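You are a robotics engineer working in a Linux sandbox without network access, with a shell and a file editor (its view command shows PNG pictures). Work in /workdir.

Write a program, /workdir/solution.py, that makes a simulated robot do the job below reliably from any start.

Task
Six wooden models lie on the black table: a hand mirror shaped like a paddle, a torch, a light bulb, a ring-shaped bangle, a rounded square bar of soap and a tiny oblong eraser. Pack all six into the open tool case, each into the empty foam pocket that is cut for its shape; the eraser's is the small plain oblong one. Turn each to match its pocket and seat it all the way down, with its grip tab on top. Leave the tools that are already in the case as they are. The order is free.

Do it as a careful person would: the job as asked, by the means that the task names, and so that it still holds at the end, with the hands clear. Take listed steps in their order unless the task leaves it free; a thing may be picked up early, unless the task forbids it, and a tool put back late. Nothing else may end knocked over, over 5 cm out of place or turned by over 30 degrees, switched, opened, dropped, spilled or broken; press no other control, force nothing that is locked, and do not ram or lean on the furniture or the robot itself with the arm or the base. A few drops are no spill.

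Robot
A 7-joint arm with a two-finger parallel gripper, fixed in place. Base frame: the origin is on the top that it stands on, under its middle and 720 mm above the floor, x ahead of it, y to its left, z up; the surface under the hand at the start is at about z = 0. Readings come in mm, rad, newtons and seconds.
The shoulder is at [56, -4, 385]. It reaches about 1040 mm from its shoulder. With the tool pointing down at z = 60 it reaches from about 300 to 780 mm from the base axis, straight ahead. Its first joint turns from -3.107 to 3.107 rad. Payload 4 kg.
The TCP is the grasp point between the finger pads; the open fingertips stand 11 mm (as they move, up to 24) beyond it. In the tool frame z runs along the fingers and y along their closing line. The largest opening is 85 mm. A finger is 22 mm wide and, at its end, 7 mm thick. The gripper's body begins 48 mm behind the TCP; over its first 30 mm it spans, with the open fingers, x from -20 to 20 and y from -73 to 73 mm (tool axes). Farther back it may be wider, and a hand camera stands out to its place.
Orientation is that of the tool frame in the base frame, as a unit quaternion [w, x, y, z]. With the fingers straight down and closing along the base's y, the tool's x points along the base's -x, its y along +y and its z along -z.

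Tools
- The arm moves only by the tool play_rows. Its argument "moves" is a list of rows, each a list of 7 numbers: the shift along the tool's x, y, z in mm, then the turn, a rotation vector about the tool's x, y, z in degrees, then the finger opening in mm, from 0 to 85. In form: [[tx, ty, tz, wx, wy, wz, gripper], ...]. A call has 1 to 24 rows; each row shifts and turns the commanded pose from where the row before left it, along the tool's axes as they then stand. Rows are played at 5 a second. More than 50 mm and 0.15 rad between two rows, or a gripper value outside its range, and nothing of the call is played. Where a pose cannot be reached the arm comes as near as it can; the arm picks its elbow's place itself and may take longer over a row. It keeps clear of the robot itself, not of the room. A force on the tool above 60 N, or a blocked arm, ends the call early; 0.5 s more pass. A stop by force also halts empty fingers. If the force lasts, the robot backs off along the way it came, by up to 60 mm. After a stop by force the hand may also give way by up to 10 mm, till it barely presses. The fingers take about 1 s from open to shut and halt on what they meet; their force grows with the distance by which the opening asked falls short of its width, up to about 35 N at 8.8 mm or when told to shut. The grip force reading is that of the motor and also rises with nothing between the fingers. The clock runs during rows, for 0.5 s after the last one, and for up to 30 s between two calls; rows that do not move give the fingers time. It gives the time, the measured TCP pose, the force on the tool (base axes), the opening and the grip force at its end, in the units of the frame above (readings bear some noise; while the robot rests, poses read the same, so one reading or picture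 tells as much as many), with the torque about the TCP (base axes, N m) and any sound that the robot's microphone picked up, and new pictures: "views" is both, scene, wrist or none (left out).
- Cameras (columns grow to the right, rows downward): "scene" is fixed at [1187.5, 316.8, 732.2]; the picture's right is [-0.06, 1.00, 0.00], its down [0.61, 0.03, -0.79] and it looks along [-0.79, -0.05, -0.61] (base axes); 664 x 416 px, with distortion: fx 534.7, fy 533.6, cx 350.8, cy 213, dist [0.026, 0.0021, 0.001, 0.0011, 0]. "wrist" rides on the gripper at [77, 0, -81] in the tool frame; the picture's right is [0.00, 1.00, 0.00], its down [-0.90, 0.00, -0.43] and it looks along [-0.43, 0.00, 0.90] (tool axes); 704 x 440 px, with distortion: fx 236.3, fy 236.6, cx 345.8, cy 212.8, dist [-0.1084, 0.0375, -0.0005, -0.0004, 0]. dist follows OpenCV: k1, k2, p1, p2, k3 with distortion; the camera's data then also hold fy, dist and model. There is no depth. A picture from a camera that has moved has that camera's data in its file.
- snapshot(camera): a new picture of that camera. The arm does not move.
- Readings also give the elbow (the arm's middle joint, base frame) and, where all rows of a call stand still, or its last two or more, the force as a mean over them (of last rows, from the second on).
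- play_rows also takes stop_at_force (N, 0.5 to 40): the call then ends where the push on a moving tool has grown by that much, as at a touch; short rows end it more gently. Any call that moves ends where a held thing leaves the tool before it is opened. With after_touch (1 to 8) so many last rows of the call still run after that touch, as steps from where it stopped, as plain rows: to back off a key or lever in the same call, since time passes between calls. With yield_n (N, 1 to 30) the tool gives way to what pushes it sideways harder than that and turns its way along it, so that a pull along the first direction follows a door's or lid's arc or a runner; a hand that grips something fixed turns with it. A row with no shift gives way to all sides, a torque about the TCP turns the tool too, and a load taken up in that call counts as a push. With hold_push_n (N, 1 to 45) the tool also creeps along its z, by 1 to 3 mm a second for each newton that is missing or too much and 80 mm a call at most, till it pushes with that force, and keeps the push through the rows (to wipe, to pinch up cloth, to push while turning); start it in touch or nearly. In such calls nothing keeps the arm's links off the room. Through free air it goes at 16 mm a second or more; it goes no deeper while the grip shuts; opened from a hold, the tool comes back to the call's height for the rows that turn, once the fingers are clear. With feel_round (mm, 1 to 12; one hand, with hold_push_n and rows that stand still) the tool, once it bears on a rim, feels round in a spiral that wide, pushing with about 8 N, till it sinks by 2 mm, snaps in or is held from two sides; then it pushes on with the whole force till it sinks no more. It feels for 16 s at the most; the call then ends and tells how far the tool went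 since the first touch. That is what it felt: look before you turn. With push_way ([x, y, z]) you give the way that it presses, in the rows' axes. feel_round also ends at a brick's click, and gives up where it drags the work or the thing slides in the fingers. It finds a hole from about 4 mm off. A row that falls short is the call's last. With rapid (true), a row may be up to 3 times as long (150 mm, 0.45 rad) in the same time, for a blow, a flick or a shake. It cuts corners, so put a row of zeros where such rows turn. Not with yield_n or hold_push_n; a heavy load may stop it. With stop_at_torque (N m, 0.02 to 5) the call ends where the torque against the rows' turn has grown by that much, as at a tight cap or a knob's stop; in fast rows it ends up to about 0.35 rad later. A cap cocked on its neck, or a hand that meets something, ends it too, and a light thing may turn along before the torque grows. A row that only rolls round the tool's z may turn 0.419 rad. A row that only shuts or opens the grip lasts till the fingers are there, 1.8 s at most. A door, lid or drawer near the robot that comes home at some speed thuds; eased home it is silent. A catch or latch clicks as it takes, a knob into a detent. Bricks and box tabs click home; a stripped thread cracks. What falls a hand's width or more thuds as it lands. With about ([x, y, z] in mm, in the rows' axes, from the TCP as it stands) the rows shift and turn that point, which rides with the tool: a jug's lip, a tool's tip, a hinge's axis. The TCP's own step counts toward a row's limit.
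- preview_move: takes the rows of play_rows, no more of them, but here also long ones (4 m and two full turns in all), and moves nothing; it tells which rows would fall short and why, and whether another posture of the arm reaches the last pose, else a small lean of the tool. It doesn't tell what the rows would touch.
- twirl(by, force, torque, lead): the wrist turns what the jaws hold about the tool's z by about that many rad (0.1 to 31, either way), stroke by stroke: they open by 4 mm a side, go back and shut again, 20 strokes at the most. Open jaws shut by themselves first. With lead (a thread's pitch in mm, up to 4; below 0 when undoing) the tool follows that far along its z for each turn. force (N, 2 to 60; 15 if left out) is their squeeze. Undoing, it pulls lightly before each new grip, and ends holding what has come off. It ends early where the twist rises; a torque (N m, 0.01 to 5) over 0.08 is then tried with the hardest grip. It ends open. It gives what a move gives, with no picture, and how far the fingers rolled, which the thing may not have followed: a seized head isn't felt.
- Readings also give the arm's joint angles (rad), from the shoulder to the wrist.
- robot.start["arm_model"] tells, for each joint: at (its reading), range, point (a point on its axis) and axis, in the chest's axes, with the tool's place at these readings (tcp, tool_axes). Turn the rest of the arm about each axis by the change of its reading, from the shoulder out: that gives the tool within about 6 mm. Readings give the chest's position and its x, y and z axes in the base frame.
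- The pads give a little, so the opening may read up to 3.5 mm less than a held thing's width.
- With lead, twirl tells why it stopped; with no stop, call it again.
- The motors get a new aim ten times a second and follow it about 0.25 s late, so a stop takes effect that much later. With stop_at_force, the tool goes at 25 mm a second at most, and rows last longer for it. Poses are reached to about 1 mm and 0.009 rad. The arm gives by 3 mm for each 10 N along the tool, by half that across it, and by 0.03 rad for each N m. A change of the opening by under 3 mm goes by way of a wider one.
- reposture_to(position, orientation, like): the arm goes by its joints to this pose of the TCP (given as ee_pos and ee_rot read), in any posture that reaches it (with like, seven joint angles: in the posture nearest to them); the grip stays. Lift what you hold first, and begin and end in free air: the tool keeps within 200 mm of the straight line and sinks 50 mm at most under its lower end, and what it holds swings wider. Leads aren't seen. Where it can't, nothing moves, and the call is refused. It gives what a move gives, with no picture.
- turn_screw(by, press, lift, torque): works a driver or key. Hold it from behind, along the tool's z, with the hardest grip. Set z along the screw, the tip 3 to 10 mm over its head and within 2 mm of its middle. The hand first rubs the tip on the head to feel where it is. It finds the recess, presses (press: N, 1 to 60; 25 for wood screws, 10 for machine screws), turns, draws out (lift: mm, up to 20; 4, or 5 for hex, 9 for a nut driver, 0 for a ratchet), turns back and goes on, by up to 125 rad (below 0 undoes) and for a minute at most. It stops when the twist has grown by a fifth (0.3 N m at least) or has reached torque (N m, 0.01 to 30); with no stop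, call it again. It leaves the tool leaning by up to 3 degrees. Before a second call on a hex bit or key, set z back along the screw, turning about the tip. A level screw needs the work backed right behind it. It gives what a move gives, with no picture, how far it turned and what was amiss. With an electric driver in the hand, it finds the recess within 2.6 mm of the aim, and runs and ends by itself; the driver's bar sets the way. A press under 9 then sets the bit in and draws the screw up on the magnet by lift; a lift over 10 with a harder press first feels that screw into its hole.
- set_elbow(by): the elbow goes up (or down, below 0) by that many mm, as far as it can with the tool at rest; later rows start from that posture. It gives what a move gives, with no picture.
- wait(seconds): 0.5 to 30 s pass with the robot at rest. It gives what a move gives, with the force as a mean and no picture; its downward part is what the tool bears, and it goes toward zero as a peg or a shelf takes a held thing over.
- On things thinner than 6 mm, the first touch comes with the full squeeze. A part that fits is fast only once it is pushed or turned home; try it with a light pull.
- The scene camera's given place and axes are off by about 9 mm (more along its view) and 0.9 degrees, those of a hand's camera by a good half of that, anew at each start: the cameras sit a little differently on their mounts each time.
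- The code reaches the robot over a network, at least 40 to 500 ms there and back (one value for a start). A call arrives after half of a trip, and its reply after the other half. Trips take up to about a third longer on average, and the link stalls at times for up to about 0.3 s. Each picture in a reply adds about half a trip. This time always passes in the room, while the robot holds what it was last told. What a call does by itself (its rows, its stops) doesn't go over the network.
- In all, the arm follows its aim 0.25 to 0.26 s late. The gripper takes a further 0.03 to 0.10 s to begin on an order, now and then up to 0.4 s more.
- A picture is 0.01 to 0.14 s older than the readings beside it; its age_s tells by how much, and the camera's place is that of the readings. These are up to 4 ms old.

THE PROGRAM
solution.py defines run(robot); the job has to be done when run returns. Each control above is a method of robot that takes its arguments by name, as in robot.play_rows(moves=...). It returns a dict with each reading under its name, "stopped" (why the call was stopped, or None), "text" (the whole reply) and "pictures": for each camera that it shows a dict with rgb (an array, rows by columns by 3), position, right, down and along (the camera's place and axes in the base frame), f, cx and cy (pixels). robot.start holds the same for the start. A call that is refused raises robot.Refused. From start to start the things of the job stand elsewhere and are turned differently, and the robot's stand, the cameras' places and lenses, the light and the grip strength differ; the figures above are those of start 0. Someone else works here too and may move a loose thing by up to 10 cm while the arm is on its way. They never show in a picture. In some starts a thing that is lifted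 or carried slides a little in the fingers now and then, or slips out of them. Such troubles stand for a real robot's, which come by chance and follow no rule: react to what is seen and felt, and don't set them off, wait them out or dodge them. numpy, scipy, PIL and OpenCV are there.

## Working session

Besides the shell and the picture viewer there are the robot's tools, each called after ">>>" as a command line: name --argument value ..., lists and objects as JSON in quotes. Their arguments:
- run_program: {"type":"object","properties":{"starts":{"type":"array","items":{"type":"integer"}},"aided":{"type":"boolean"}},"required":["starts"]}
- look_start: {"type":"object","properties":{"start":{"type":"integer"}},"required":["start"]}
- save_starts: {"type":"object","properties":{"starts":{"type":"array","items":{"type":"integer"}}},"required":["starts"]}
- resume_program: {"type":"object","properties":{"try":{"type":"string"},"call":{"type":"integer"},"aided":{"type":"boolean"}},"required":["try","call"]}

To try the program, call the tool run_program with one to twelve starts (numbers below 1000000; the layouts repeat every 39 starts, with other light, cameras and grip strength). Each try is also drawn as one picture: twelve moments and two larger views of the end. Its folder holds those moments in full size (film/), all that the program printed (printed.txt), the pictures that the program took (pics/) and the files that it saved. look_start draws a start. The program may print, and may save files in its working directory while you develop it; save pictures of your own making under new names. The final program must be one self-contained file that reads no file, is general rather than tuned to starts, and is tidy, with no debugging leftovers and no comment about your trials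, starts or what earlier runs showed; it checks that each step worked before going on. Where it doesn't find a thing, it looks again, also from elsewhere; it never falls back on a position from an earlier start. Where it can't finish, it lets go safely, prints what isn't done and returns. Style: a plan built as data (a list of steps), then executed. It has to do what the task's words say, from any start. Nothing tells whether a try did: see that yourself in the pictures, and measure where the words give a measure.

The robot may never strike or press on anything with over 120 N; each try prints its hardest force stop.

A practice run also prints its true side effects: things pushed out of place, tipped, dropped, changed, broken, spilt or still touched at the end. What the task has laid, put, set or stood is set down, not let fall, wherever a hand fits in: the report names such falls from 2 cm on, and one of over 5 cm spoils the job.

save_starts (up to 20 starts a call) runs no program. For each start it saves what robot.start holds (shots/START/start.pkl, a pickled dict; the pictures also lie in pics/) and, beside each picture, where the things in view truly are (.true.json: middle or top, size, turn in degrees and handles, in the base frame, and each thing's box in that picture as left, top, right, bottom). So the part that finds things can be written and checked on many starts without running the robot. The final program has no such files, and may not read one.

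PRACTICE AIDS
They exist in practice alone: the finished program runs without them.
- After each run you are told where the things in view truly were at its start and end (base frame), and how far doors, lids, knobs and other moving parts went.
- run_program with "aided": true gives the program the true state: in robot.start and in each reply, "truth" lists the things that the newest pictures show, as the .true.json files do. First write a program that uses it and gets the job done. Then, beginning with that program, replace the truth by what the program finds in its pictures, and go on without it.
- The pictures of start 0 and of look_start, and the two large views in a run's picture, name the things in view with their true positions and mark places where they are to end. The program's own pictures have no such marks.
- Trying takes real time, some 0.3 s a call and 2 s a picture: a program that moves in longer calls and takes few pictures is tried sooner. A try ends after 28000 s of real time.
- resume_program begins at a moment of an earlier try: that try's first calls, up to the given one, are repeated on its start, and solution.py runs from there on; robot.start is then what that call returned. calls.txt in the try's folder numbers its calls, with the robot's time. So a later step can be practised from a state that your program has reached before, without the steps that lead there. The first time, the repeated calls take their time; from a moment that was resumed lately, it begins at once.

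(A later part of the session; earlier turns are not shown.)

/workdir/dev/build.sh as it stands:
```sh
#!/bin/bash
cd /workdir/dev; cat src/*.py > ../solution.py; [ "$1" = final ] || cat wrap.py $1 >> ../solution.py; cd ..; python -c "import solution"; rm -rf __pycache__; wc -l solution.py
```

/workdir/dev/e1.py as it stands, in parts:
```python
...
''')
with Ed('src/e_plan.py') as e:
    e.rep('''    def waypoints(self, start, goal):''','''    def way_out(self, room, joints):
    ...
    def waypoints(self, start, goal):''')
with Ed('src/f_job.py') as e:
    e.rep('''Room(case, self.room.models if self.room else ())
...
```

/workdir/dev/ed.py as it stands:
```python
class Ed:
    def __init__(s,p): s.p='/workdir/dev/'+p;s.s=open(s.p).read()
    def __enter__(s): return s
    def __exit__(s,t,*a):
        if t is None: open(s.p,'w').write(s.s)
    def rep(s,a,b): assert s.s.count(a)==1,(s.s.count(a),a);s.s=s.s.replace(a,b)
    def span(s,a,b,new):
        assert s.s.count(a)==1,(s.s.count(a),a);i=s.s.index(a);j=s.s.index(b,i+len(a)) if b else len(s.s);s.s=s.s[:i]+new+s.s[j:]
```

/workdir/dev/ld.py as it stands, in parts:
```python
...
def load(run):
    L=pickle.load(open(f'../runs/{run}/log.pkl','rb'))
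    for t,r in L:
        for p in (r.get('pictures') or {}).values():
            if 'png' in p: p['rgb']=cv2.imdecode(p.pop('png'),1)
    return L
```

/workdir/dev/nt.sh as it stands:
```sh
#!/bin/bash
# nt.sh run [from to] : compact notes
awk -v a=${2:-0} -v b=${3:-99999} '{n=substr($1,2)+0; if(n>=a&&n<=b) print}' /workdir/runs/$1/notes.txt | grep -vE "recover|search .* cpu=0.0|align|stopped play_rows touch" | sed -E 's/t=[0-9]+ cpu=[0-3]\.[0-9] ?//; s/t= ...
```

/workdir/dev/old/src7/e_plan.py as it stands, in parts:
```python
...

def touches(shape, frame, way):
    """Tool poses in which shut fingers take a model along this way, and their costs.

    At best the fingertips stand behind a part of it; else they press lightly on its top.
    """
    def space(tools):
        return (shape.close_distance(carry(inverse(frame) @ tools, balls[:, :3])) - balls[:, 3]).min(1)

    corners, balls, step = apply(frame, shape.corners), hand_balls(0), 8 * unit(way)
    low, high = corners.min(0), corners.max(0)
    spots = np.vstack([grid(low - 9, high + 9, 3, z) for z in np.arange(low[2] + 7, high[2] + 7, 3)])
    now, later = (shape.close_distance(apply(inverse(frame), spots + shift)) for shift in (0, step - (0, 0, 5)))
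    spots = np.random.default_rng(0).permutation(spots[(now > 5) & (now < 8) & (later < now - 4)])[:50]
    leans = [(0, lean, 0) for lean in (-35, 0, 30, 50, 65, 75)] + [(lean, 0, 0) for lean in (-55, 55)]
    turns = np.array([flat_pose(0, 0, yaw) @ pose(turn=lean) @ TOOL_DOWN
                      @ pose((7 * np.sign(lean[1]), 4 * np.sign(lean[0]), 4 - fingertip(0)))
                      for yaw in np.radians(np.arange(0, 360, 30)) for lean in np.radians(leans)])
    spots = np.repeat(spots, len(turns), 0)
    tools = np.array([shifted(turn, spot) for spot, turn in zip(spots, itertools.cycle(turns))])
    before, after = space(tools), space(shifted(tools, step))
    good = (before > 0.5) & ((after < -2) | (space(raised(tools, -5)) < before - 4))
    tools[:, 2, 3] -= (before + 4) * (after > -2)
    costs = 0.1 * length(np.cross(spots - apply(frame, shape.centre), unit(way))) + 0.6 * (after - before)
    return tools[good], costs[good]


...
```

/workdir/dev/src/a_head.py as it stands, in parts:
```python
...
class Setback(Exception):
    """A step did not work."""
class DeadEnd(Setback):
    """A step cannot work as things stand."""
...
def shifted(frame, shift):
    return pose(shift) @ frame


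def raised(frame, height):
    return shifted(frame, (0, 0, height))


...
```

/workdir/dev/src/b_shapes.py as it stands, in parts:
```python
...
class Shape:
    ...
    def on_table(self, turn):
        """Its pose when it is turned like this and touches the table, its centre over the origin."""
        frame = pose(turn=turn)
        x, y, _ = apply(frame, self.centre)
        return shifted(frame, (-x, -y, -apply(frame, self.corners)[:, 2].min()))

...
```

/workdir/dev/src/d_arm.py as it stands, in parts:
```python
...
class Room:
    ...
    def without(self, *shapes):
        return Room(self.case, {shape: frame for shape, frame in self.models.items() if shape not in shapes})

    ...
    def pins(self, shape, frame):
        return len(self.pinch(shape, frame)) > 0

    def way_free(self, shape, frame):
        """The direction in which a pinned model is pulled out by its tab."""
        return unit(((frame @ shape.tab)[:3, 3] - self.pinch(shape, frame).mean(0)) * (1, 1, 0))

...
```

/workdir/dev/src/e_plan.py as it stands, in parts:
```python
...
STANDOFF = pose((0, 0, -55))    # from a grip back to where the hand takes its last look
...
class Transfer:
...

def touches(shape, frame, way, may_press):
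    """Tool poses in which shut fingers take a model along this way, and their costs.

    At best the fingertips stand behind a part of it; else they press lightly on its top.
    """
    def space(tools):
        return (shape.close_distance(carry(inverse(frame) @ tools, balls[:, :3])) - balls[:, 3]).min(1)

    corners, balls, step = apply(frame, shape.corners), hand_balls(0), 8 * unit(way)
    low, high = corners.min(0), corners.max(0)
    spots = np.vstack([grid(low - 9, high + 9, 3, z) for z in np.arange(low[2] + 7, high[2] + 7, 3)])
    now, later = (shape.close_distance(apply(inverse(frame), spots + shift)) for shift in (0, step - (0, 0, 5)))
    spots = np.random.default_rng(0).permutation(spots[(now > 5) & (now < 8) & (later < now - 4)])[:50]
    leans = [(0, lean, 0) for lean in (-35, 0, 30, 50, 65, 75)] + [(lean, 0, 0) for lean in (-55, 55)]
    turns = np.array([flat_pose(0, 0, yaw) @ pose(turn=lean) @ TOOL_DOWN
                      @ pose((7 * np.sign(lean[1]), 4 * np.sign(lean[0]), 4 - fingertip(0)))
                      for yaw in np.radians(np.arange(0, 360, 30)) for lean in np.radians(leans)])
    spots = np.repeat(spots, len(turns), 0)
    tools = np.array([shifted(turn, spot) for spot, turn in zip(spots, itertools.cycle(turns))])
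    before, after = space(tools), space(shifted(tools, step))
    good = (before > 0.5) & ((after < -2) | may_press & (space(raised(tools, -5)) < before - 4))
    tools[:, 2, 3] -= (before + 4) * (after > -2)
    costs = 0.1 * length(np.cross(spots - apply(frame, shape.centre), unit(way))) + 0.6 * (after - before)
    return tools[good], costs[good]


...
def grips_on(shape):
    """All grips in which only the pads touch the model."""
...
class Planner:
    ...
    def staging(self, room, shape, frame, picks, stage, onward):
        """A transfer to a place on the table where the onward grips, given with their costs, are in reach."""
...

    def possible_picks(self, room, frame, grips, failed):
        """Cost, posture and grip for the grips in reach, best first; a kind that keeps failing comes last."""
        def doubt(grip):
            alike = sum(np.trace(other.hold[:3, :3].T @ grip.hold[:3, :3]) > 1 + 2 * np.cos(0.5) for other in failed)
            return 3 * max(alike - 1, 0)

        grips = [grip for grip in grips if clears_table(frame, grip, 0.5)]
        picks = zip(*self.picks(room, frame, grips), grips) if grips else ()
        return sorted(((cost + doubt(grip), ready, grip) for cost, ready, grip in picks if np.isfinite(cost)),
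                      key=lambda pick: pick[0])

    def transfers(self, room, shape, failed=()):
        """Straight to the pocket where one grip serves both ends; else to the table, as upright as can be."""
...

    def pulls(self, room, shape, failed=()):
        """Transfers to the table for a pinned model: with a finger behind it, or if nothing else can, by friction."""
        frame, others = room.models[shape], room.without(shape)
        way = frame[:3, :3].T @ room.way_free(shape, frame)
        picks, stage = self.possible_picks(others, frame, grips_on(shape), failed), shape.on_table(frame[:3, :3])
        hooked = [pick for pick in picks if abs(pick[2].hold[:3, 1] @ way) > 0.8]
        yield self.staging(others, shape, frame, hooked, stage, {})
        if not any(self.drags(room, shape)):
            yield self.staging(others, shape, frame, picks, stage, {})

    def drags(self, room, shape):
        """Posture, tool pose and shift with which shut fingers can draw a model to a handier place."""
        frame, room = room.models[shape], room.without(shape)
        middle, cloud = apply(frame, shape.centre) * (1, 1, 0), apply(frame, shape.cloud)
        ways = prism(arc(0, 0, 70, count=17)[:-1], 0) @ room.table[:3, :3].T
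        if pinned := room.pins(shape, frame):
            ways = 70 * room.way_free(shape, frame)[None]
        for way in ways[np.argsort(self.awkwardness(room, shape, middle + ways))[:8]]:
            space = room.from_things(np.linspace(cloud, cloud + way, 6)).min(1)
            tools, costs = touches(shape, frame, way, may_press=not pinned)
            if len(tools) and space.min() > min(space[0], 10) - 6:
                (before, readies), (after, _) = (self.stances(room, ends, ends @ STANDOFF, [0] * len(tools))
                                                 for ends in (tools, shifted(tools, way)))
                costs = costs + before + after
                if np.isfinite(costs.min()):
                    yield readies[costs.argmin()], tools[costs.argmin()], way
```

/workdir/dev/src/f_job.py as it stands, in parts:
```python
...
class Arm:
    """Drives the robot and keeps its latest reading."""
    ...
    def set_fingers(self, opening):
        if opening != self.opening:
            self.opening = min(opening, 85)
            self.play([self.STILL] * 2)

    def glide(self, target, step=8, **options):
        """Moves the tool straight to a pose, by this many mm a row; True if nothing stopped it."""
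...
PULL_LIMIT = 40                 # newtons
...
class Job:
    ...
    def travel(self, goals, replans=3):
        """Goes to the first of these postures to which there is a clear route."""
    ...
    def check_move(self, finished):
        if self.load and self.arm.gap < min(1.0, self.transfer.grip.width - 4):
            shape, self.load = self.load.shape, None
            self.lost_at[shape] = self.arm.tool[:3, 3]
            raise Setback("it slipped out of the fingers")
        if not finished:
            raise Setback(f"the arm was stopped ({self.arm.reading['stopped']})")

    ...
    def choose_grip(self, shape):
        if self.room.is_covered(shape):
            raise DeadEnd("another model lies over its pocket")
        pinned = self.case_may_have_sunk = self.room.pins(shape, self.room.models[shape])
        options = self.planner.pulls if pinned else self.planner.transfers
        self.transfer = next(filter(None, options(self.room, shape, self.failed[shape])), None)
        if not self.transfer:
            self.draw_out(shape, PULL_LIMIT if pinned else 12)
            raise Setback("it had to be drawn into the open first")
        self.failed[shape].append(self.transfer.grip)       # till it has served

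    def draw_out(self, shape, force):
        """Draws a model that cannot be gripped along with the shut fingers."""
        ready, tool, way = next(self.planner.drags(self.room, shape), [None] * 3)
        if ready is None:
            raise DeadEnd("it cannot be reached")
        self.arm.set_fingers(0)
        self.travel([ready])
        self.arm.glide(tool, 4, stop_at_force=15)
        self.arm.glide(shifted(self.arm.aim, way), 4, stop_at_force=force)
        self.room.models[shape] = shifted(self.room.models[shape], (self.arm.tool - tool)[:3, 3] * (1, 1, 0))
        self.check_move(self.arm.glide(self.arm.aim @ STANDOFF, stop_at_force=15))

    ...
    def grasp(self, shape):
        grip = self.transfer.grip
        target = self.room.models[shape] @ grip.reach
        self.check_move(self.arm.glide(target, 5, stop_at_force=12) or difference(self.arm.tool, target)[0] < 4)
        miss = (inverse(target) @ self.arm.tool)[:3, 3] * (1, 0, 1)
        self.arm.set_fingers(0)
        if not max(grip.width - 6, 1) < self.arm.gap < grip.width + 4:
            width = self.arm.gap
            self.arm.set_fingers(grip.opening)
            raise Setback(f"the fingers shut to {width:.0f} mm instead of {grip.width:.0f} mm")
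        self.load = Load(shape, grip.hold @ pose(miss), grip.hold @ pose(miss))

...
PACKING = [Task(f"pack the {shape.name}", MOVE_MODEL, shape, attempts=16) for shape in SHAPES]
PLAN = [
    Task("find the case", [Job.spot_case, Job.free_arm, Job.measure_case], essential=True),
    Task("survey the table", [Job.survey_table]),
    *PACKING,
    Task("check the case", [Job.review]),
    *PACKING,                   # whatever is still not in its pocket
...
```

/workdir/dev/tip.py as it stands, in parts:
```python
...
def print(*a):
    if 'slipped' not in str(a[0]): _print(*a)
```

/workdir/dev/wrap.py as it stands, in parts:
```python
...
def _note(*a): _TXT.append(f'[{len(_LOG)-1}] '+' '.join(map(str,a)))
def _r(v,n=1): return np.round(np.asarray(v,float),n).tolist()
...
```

```bash
cd /workdir/dev; cat > /tmp/e4.py <<'E'
import sys; sys.path.insert(0,'/workdir/dev')
from ed import Ed
with Ed('src/e_plan.py') as e:
    e.span('''    def pulls(self, room, shape, failed=()):''','''    def drags(self''','''    def pull(self, room, shape):
        """A transfer to the table for a pinned model, with one finger behind it."""
        frame, room = room.models[shape], room.without(shape)
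        way = room.way_free(shape, frame)
        grips = [grip for grip in grips_on(shape) if grip.firm and abs((frame @ grip.hold)[:3, 1] @ way) > 0.8]
        picks = self.possible_picks(room, frame, grips)
        return self.staging(room, shape, frame, picks, shape.on_table(frame[:3, :3]), {})

''')
    e.rep('''        if pinned := room.pins(shape, frame):
            ways = 70 * room.way_free(shape, frame)[None]
''','')
    e.rep("touches(shape, frame, way, may_press=not pinned)","touches(shape, frame, way)")
    e.rep("def touches(shape, frame, way, may_press):","def touches(shape, frame, way):")
    e.rep("((after < -2) | may_press & (space(raised(tools, -5)) < before - 4))","((after < -2) | (space(raised(tools, -5)) < before - 4))")
    e.rep("def possible_picks(self, room, frame, grips, failed):","def possible_picks(self, room, frame, grips, failed=()):")
with Ed('src/f_job.py') as e:
    e.span('''        pinned = self.case_may_have_sunk =''','''        self.failed[shape].append''','''        if self.room.pins(shape, self.room.models[shape]):
            self.case_may_have_sunk = True
            options, shift_it = [self.planner.pull(self.room, shape)], self.tug
        else:
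            options, shift_it = self.planner.transfers(self.room, shape, self.failed[shape]), self.draw_out
        self.transfer = next(filter(None, options), None)
        if not self.transfer:
            shift_it(shape)
            raise Setback("it had to be drawn into the open first")
''')
    e.rep('''    def draw_out(self, shape, force):''','''    def tug(self, shape):
        """Works a pinned model part of the way out, by short strokes that all begin in the same place."""
        frame = self.room.models[shape]
        picks = self.planner.possible_picks(self.room.without(shape), frame, grips_on(shape))
        if not picks:
            raise DeadEnd("it cannot be reached")
        _, ready, grip = picks[0]
        tool, stroke = frame @ grip.reach, 25 * self.room.way_free(shape, frame)
        self.arm.set_fingers(grip.opening)
        self.travel([ready])
        for _ in range(6):
            self.check_move(self.arm.glide(tool, 5, stop_at_force=12))
            self.arm.set_fingers(0)
            pulled = self.arm.gap > grip.width - 4 and self.arm.glide(shifted(tool, stroke), stop_at_force=PULL_LIMIT)
            self.arm.set_fingers(grip.opening)
            if not pulled:
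                break
        self.check_move(self.arm.glide(self.arm.aim @ STANDOFF, stop_at_force=15))

    def draw_out(self, shape):''')
    e.rep("stop_at_force=force","stop_at_force=12")
E
python /tmp/e4.py
cat > only_mirror.py <<'E'
PLAN[:]=[PLAN[0],PLAN[1],PACKING[2]]
PACKING[2].attempts=8
def _fine(self,target,step=8,**o):
    ok=_glide(self,target,step,**o)
    if o.get('stop_at_force')==40: _note('PULL',_r(self.tool[:3,3]),self.reading['wrist_force'],self.gap)
    return ok
_glide=Arm.glide;Arm.glide=_fine
E
./build.sh only_mirror.py; grep -h "grasp " ../runs/*/notes.txt | sed -E 's/.*\([0-9.]+, ([0-9]+)\..*/\1/' | sort -n | uniq -c | tr '\n' ';'
```

```text
2047 solution.py
      1 [100] SETBACK grasp the fingers shut to 0 mm instead of 7 mm;      1 [102] SETBACK grasp the fingers shut to 0 mm instead of 50 mm;      1 [132] SETBACK grasp the fingers shut to 0 mm instead of 50 mm;      1 [152] SETBACK grasp the fingers shut to 0 mm instead of 50 mm;      1 [171] SETBACK grasp the fingers shut to 0 mm instead of 36 mm;      2 [180] SETBACK grasp the fingers shut to 0 mm instead of 7 mm;      1 [198] SETBACK grasp the fingers shut to 0 mm instead of 7 mm;      1 [225] SETBACK grasp the fingers shut to 0 mm instead of 7 mm;      1 [225] SETBACK grasp the fingers shut to 35 mm instead of 31 mm;      1 [234] SETBACK grasp the fingers shut to 0 mm instead of 7 mm;      1 [242] SETBACK grasp the fingers shut to 34 mm instead of 31 mm;      1 [258] SETBACK grasp the fingers shut to 35 mm instead of 31 mm;      1 [261] SETBACK grasp the fingers shut to 0 mm instead of 5 mm;      1 [264] SETBACK grasp the fingers shut to 0 mm instead of 22 mm;      1 [272] SETBACK grasp the fingers shut to 35 mm instead of 31 mm;      1 [286] SETBACK grasp the fingers shut to 35 mm instead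 of 31 mm;      1 [299] SETBACK grasp the fingers shut to 0 mm instead of 50 mm;      1 [301] SETBACK grasp the fingers shut to 34 mm instead of 31 mm;      1 [315] SETBACK grasp the fingers shut to 35 mm instead of 31 mm;      1 [320] SETBACK grasp the fingers shut to 0 mm instead of 50 mm;      1 [367] SETBACK grasp the fingers shut to 0 mm instead of 50 mm;      1 [444] SETBACK grasp the fingers shut to 18 mm instead of 67 mm;      1 [708] SETBACK grasp the fingers shut to 35 mm instead of 31 mm;      1 [722] SETBACK grasp the fingers shut to 35 mm instead of 31 mm;      1 [736] SETBACK grasp the fingers shut to 35 mm instead of 31 mm;      1 [750] SETBACK grasp the fingers shut to 35 mm instead of 31 mm;      1 [764] SETBACK grasp the fingers shut to 35 mm instead of 31 mm;      1 [778] SETBACK grasp the fingers shut to 35 mm instead of 31 mm;      1 [77] SETBACK grasp the fingers shut to 0 mm instead of 7 mm;      1 [792] SETBACK grasp the fingers shut to 35 mm instead of 31 mm;      1 [806] SETBACK grasp the fingers shut to 35 mm instead of 31 mm;      1 [97] SETBACK grasp the fingers shut to 0 mm instead of 7 mm;      3 18;      2 19;     30 20;     36 21;     45 22;     51 23;     30 24;     35 25;     11 26;     32 27;     35 28;     29 29;     30 30;     64 31;     33 32;     42 33;     23 34;     21 35;     46 36;     45 37;     46 38;     34 39;     54 40;     24 41;     24 42;     39 43;     18 44;      5 45;
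```

>>> run_program --starts '[70,109,148,187]' --aided true

```text
start 70: the program ran to its end; ended at 460 s after 201 calls; force stops 0; side effects: none; picture: runs/031_start70/film.png
truly, at the start (base frame, mm): wooden hand mirror middle [430.0, 17.0, 68.0], turned 80.0 degrees; mirror pocket top [501.0, -351.0, 200.0], turned 0.0 degrees; wooden bangle middle [156.0, 353.0, 16.0], turned -146.0 degrees; bangle pocket top [492.0, -257.0, 203.0], turned 60.0 degrees; wooden eraser middle [268.0, 503.0, 16.0], turned 137.0 degrees; eraser pocket top [410.0, -302.0, 202.0], turned -90.0 degrees; wooden soap bar middle [411.0, 480.0, 20.0], turned -151.0 degrees; soap pocket top [587.0, -255.0, 200.0], turned -90.0 degrees; wooden light bulb middle [280.0, 288.0, 38.0], turned 168.0 degrees; bulb pocket top [578.0, -175.0, 181.0], turned -128.0 degrees; wooden torch middle [628.0, 194.0, 29.0], turned 75.0 degrees; torch pocket top [648.0, -99.0, 192.0], turned -180.0 degrees; near case latch middle [339.0, 21.0, 181.0], turned to 176.0 degrees (shut 0.0, open 176.0)
truly, at the end (base frame, mm): wooden hand mirror middle [500.0, -350.0, 216.0], turned 0.0 degrees; mirror pocket top [501.0, -349.0, 198.0], turned 0.0 degrees; wooden bangle middle [156.0, 353.0, 16.0], turned -146.0 degrees; bangle pocket top [493.0, -254.0, 200.0], turned 60.0 degrees; wooden eraser middle [268.0, 503.0, 16.0], turned 137.0 degrees; eraser pocket top [411.0, -299.0, 199.0], turned -90.0 degrees; wooden soap bar middle [411.0, 480.0, 20.0], turned -151.0 degrees; soap pocket top [587.0, -253.0, 197.0], turned -90.0 degrees; wooden light bulb middle [280.0, 288.0, 38.0], turned 168.0 degrees; bulb pocket top [578.0, -173.0, 176.0], turned -128.0 degrees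; wooden torch middle [628.0, 194.0, 29.0], turned 75.0 degrees; torch pocket top [649.0, -97.0, 186.0], turned -180.0 degrees; tool case middle [521.0, -230.0, 145.0], turned -90.0 degrees; perfume bottle cap middle [315.0, -342.0, 200.0], turned 0.0 degrees; wooden perfume bottle middle [314.0, -305.0, 212.0], turned 0.0 degrees; large wooden spanner middle [393.0, -172.0, 217.0], turned 1.0 degrees
truly, parts that move: near case latch turns from 0 (shut) to 176 (open) degrees: 176 at the start, 176 to 176 on the way, 176 at the end; far case latch turns from 0 (shut) to 176 (open) degrees: 176 at the start, 176 to 176 on the way, 176 at the end
pack the mirror: it had to be drawn into the open first
pack the mirror: it had to be drawn into the open first
Not packed: bulb, torch, soap, bangle, eraser.

start 109: the program ran to its end; ended at 531 s after 249 calls; force stops 0; side effects: none; picture: runs/031_start109/film.png
truly, at the start (base frame, mm): wooden hand mirror middle [430.0, 17.0, 68.0], turned 80.0 degrees; mirror pocket top [500.0, -352.0, 200.0], turned 0.0 degrees; wooden bangle middle [157.0, 353.0, 16.0], turned -146.0 degrees; bangle pocket top [492.0, -257.0, 203.0], turned 60.0 degrees; wooden eraser middle [268.0, 503.0, 16.0], turned 137.0 degrees; eraser pocket top [410.0, -302.0, 202.0], turned -90.0 degrees; wooden soap bar middle [411.0, 480.0, 20.0], turned -151.0 degrees; soap pocket top [586.0, -256.0, 200.0], turned -90.0 degrees; wooden light bulb middle [280.0, 288.0, 38.0], turned 168.0 degrees; bulb pocket top [578.0, -175.0, 181.0], turned -128.0 degrees; wooden torch middle [628.0, 194.0, 29.0], turned 75.0 degrees; torch pocket top [648.0, -99.0, 192.0], turned -180.0 degrees; near case latch middle [339.0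, 21.0, 181.0], turned to 176.0 degrees (shut 0.0, open 176.0); far case latch middle [699.0, 21.0, 192.0], turned to 176.0 degrees (shut 0.0, open 176.0); wooden screwdriver middle [380.0, -102.0, 217.0], turned 179.0 degrees
truly, at the end (base frame, mm): wooden hand mirror middle [500.0, -350.0, 216.0], turned 0.0 degrees; mirror pocket top [501.0, -349.0, 198.0], turned 0.0 degrees; wooden bangle middle [157.0, 353.0, 16.0], turned -146.0 degrees; bangle pocket top [493.0, -254.0, 200.0], turned 60.0 degrees; wooden eraser middle [268.0, 503.0, 16.0], turned 137.0 degrees; eraser pocket top [411.0, -299.0, 199.0], turned -90.0 degrees; wooden soap bar middle [411.0, 480.0, 20.0], turned -151.0 degrees; soap pocket top [587.0, -253.0, 197.0], turned -90.0 degrees; wooden light bulb middle [280.0, 288.0, 38.0], turned 168.0 degrees; bulb pocket top [578.0, -173.0, 176.0], turned -128.0 degrees; wooden torch middle [628.0, 194.0, 29.0], turned 75.0 degrees; torch pocket top [649.0, -97.0, 186.0], turned 180.0 degrees; tool case middle [521.0, -229.0, 145.0], turned -90.0 degrees; perfume bottle cap middle [315.0, -342.0, 200.0], turned 0.0 degrees; wooden perfume bottle middle [314.0, -305.0, 212.0], turned 0.0 degrees; large wooden spanner middle [393.0, -172.0, 217.0], turned 1.0 degrees
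truly, parts that move: near case latch turns from 0 (shut) to 176 (open) degrees: 176 at the start, 176 to 176 on the way, 176 at the end; far case latch turns from 0 (shut) to 176 (open) degrees: 176 at the start, 176 to 176 on the way, 176 at the end
pack the mirror: it had to be drawn into the open first
pack the mirror: it had to be drawn into the open first
pack the mirror: it had to be drawn into the open first
Not packed: bulb, torch, soap, bangle, eraser.

start 148: the program ran to its end; ended at 560 s after 256 calls; force stops 0; side effects: none; picture: runs/031_start148/film.png
truly, at the start (base frame, mm): wooden hand mirror middle [430.0, 17.0, 68.0], turned 80.0 degrees; mirror pocket top [500.0, -352.0, 200.0], turned 0.0 degrees; wooden bangle middle [157.0, 353.0, 16.0], turned -146.0 degrees; bangle pocket top [492.0, -257.0, 203.0], turned 60.0 degrees; wooden eraser middle [268.0, 503.0, 16.0], turned 137.0 degrees; eraser pocket top [410.0, -302.0, 202.0], turned -90.0 degrees; wooden soap bar middle [411.0, 480.0, 20.0], turned -151.0 degrees; soap pocket top [586.0, -256.0, 200.0], turned -90.0 degrees; wooden light bulb middle [280.0, 288.0, 38.0], turned 168.0 degrees; bulb pocket top [578.0, -175.0, 181.0], turned -128.0 degrees; wooden torch middle [628.0, 194.0, 29.0], turned 75.0 degrees; torch pocket top [648.0, -99.0, 192.0], turned -180.0 degrees; wooden screwdriver middle [380.0, -102.0, 217.0], turned 179.0 degrees; large wooden spanner middle [393.0, -174.0, 222.0], turned 1.0 degrees; near case latch middle [339.0, 21.0, 181.0], turned to 176.0 degrees (shut 0.0, open 176.0); tool case middle [521.0, -232.0, 149.0], turned -90.0 degrees
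truly, at the end (base frame, mm): wooden hand mirror middle [500.0, -349.0, 216.0], turned 0.0 degrees; mirror pocket top [501.0, -349.0, 198.0], turned 0.0 degrees; wooden bangle middle [157.0, 353.0, 16.0], turned -146.0 degrees; bangle pocket top [493.0, -254.0, 200.0], turned 60.0 degrees; wooden eraser middle [268.0, 503.0, 16.0], turned 137.0 degrees; eraser pocket top [411.0, -299.0, 199.0], turned -90.0 degrees; wooden soap bar middle [411.0, 480.0, 20.0], turned -151.0 degrees; soap pocket top [587.0, -253.0, 197.0], turned -90.0 degrees; wooden light bulb middle [280.0, 288.0, 38.0], turned 168.0 degrees; bulb pocket top [578.0, -173.0, 176.0], turned -128.0 degrees; wooden torch middle [628.0, 194.0, 29.0], turned 75.0 degrees; torch pocket top [649.0, -96.0, 186.0], turned 180.0 degrees; tool case middle [521.0, -229.0, 145.0], turned -90.0 degrees; perfume bottle cap middle [315.0, -341.0, 200.0], turned 0.0 degrees; wooden perfume bottle middle [314.0, -304.0, 212.0], turned 0.0 degrees; large wooden spanner middle [393.0, -172.0, 217.0], turned 1.0 degrees
truly, parts that move: near case latch turns from 0 (shut) to 176 (open) degrees: 176 at the start, 176 to 176 on the way, 176 at the end; far case latch turns from 0 (shut) to 176 (open) degrees: 176 at the start, 176 to 176 on the way, 176 at the end
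pack the mirror: it had to be drawn into the open first
pack the mirror: it had to be drawn into the open first
pack the mirror: it had to be drawn into the open first
Not packed: bulb, torch, soap, bangle, eraser.

start 187: the program ran to its end; ended at 626 s after 294 calls; force stops 0; side effects: none; picture: runs/031_start187/film.png
truly, at the start (base frame, mm): wooden hand mirror middle [430.0, 17.0, 68.0], turned 80.0 degrees; mirror pocket top [500.0, -352.0, 200.0], turned 0.0 degrees; wooden bangle middle [157.0, 353.0, 16.0], turned -146.0 degrees; bangle pocket top [492.0, -257.0, 203.0], turned 60.0 degrees; wooden eraser middle [268.0, 503.0, 16.0], turned 137.0 degrees; eraser pocket top [410.0, -302.0, 202.0], turned -90.0 degrees; wooden soap bar middle [411.0, 480.0, 20.0], turned -151.0 degrees; soap pocket top [586.0, -256.0, 200.0], turned -90.0 degrees; wooden light bulb middle [280.0, 288.0, 38.0], turned 168.0 degrees; bulb pocket top [578.0, -175.0, 181.0], turned -128.0 degrees; wooden torch middle [628.0, 194.0, 29.0], turned 75.0 degrees; torch pocket top [648.0, -99.0, 192.0], turned -180.0 degrees; far case latch middle [699.0, 21.0, 192.0], turned to 176.0 degrees (shut 0.0, open 176.0); near case latch middle [339.0, 21.0, 181.0], turned to 176.0 degrees (shut 0.0, open 176.0); wooden screwdriver middle [380.0, -102.0, 217.0], turned 179.0 degrees; large wooden spanner middle [393.0, -174.0, 222.0], turned 1.0 degrees
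truly, at the end (base frame, mm): wooden hand mirror middle [502.0, -349.0, 216.0], turned 0.0 degrees; mirror pocket top [501.0, -349.0, 198.0], turned 0.0 degrees; wooden bangle middle [157.0, 353.0, 16.0], turned -146.0 degrees; bangle pocket top [493.0, -254.0, 200.0], turned 60.0 degrees; wooden eraser middle [268.0, 503.0, 16.0], turned 137.0 degrees; eraser pocket top [411.0, -299.0, 199.0], turned -90.0 degrees; wooden soap bar middle [411.0, 480.0, 20.0], turned -151.0 degrees; soap pocket top [587.0, -253.0, 197.0], turned -90.0 degrees; wooden light bulb middle [280.0, 288.0, 38.0], turned 168.0 degrees; bulb pocket top [578.0, -173.0, 176.0], turned -128.0 degrees; wooden torch middle [628.0, 194.0, 29.0], turned 75.0 degrees; torch pocket top [649.0, -96.0, 186.0], turned 180.0 degrees; tool case middle [521.0, -229.0, 145.0], turned -90.0 degrees; large wooden spanner middle [393.0, -172.0, 217.0], turned 1.0 degrees; wooden perfume bottle middle [314.0, -305.0, 212.0], turned 0.0 degrees; perfume bottle cap middle [315.0, -342.0, 200.0], turned 0.0 degrees
truly, parts that move: far case latch turns from 0 (shut) to 176 (open) degrees: 176 at the start, 176 to 176 on the way, 176 at the end; near case latch turns from 0 (shut) to 176 (open) degrees: 176 at the start, 176 to 176 on the way, 176 at the end
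pack the mirror: it had to be drawn into the open first
pack the mirror: it had to be drawn into the open first
pack the mirror: it had to be drawn into the open first
pack the mirror: it had to be drawn into the open first
Not packed: bulb, torch, soap, bangle, eraser.
```

```bash
cd /workdir/dev; for s in 70 109 148 187; do echo == $s; ./nt.sh 031_start$s 30 999 | grep -E "inspect|PULL|grasp|stopped|SOUND" | awk '/PULL/{printf "%s|%s|%s ", $4,$7,$9; next}{print ""; printf "%s   ",$0}' | sed -E 's/inspect mirror.*true/true/' | cut -c1-220; echo; done
```

```text
== 70

[40] true [430 17 68] z [49 87]   77.1|-22.8|6.8 78|-22.3|6.9 78.8|-20.8|7.1 77.5|-21.3|7 79.2|-20.1|7.2 79.3|-20.9|7.1 
[88] true [433 36 69] z [48 89]   95.9|-18.6|7.2 94.3|-22.2|7 95|-20.3|7.3 96.8|-19.7|7.4 95.4|-21|7.1 97.3|-20.3|6.8 
[137] true [434 48 69] z [49 89]   
[146] grasp mirror (44 23.4 [0.3 -0.4 0.6])   91.1|0.8|44 210.6|0.8|43.9 210.4|-0.1|43.9 
[177] true [485 267 18] z [0 36]   
[183] grasp mirror (6.9 24.5 [-0.4 0.7 1.8])   303.2|-0.4|6.9 

== 109

[39] true [430 17 68] z [49 87]   72|-30.4|7.1 72|-29.3|6.9 84.3|-12.7|6.8 72.5|-29.6|7.3 70.9|-31.2|7.2 70.4|-31.6|7.2 
[88] true [433 34 69] z [48 89]   87.2|-29.5|7.1 86.8|-30.5|7.4 86.7|-30.6|7.4 86.2|-31.4|7.3 86.9|-31.2|7.4 86.9|-30.6|7.5 
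[138] true [433 39 69] z [49 89]   90.5|-30.4|7 90.4|-31.1|7.2 90.2|-31.5|6.9 90|-31.4|7.2 97.7|-20.5|7.1 89.8|-32.1|7.3 
[187] true [435 50 69] z [49 89]   
[193] grasp mirror (43.8 42.5 [0.6 -2.7 0.2])   92.4|0|43.8 211.7|-0.1|43.9 211.2|0.1|43.9 
[225] true [484 267 18] z [0 36]   
[231] grasp mirror (6.9 44 [-0.5 1.5 -0.3])   303.1|0.8|6.9 

== 148

[42] true [430 17 68] z [49 87]   71.2|-31.7|6.7 72|-30.5|6.8 84.7|-13.6|6.9 72|-30.8|7 71.7|-31.1|6.9 72.7|-29.7|7.2 
[91] true [434 36 69] z [48 89]   87.5|-30.4|7.6 88.5|-32.5|7.5 88.2|-32.8|7.2 88.5|-31.7|7.3 89|-31.6|7.4 88.8|-32.6|7.2 
[141] true [434 42 69] z [49 89]   91.8|-33|7.3 92.5|-31|7.2 90.9|-32.9|7 92.4|-33|7.3 91.7|-34.4|7.5 91.9|-33.1|7.3 
[192] true [434 48 69] z [49 89]   
[201] grasp mirror (43.9 42 [-1.1 -2.9 0.2])   91.4|0.1|43.9 210.3|-1|44.2 209.6|0|44.2 
[232] true [487 268 18] z [0 36]   
[238] grasp mirror (6.8 42.3 [-0.6 0.2 2])   304.7|0.1|6.8 

== 187

[39] true [430 17 68] z [49 87]   71.5|-31.1|7.2 71.4|-30.6|6.8 84.2|-16.3|6.7 71.4|-32.8|7.5 72.5|-31.1|7.1 71.7|-30|7.3 
[88] true [434 36 69] z [48 89]   88|-31.7|7.3 87.7|-31.6|7.1 87.9|-32.4|7.1 87.8|-30.5|7.4 88.2|-30.1|7.5 88.1|-32.2|7 
[136] true [434 41 69] z [49 89]   91.2|-33|7.4 91.4|-31.7|7.2 90.4|-32.3|7.3 91.3|-32.1|7.3 91.1|-33.1|7 91.4|-32.8|7.3 
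[184] true [435 46 69] z [49 89]   96.3|-32.5|7.2 96.2|-31.5|7.2 96.7|-31.3|7.5 97.7|-31.3|7.3 96.4|-32.1|7.2 96.7|-32.4|7.2 
[232] true [436 51 69] z [49 89]   
[238] grasp mirror (43.9 40 [-0.6 -3.4 0.1])   93.9|-2.5|43.9 211.7|0.4|44.1 212.4|-0.2|44.1 
[270] true [485 268 18] z [0 36]   
[276] grasp mirror (6.9 40.8 [-0.1 1.5 1])   305|0.2|6.9 
```

```bash
cd /workdir; python - <<'E'
import pickle
for s in (31,70):
    st=pickle.load(open(f'shots/{s}/start.pkl','rb'))
    print({k:v for k,v in st.items() if k not in('pictures','arm_model')})
E
cat > solution.py <<'E'
def run(robot):
    r=robot.play_rows(moves=[[0,0,0,0,0,0,0]]*6)
    print('grip',r['finger_force'])
E
```

```text
{'stopped': None, 'text': 'time_s: 0.0\nee_pos: [355.5, -123.6, 518.9]\nee_rot: [0.0, 0.0, 1.0, 0.0]\nwrist_force: [0.6, -0.2, -0.8]\nft_torque: [-0.01, -0.02, 0.01]\nfinger_gap: 85.4\nfinger_force: 0.0\njoint angles: [-0.276, 0.012, 0.127, 1.487, -0.002, 1.642, -2.738]\nelbow: [64.6, -7.9, 805.1]\nchest position: [0.1, -0.0, 385.0]\nchest axes: [[1.0, -0.0002, 0.0], [0.0002, 1.0, 0.0], [0.0, 0.0, 1.0]]', 'time_s': 0.0, 'ee_pos': [355.5, -123.6, 518.9], 'ee_rot': [0.0, 0.0, 1.0, 0.0], 'wrist_force': [0.6, -0.2, -0.8], 'ft_torque': [-0.01, -0.02, 0.01], 'finger_gap': 85.4, 'finger_force': 0.0, 'joint angles': [-0.276, 0.012, 0.127, 1.487, -0.002, 1.642, -2.738], 'elbow': [64.6, -7.9, 805.1], 'chest position': [0.1, -0.0, 385.0], 'chest axes': [[1.0, -0.0002, 0.0], [0.0002, 1.0, 0.0], [0.0, 0.0, 1.0]]}
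{'stopped': None, 'text': 'time_s: 0.0\nee_pos: [334.2, 332.3, 461.9]\nee_rot: [0.0, 0.0, 1.0, 0.0]\nwrist_force: [0.5, -0.4, 0.2]\nft_torque: [0.01, 0.01, -0.02]\nfinger_gap: 85.1\nfinger_force: 0.1\njoint angles: [0.93, 0.279, 0.073, 1.349, -0.021, 1.515, 2.283]\nelbow: [136.7, 87.1, 788.1]\nchest position: [0.0, 0.1, 384.8]\nchest axes: [[1.0, 0.0, 0.0], [0.0, 1.0, 0.0], [0.0, 0.0, 1.0]]', 'time_s': 0.0, 'ee_pos': [334.2, 332.3, 461.9], 'ee_rot': [0.0, 0.0, 1.0, 0.0], 'wrist_force': [0.5, -0.4, 0.2], 'ft_torque': [0.01, 0.01, -0.02], 'finger_gap': 85.1, 'finger_force': 0.1, 'joint angles': [0.93, 0.279, 0.073, 1.349, -0.021, 1.515, 2.283], 'elbow': [136.7, 87.1, 788.1], 'chest position': [0.0, 0.1, 384.8], 'chest axes': [[1.0, 0.0, 0.0], [0.0, 1.0, 0.0], [0.0, 0.0, 1.0]]}
```

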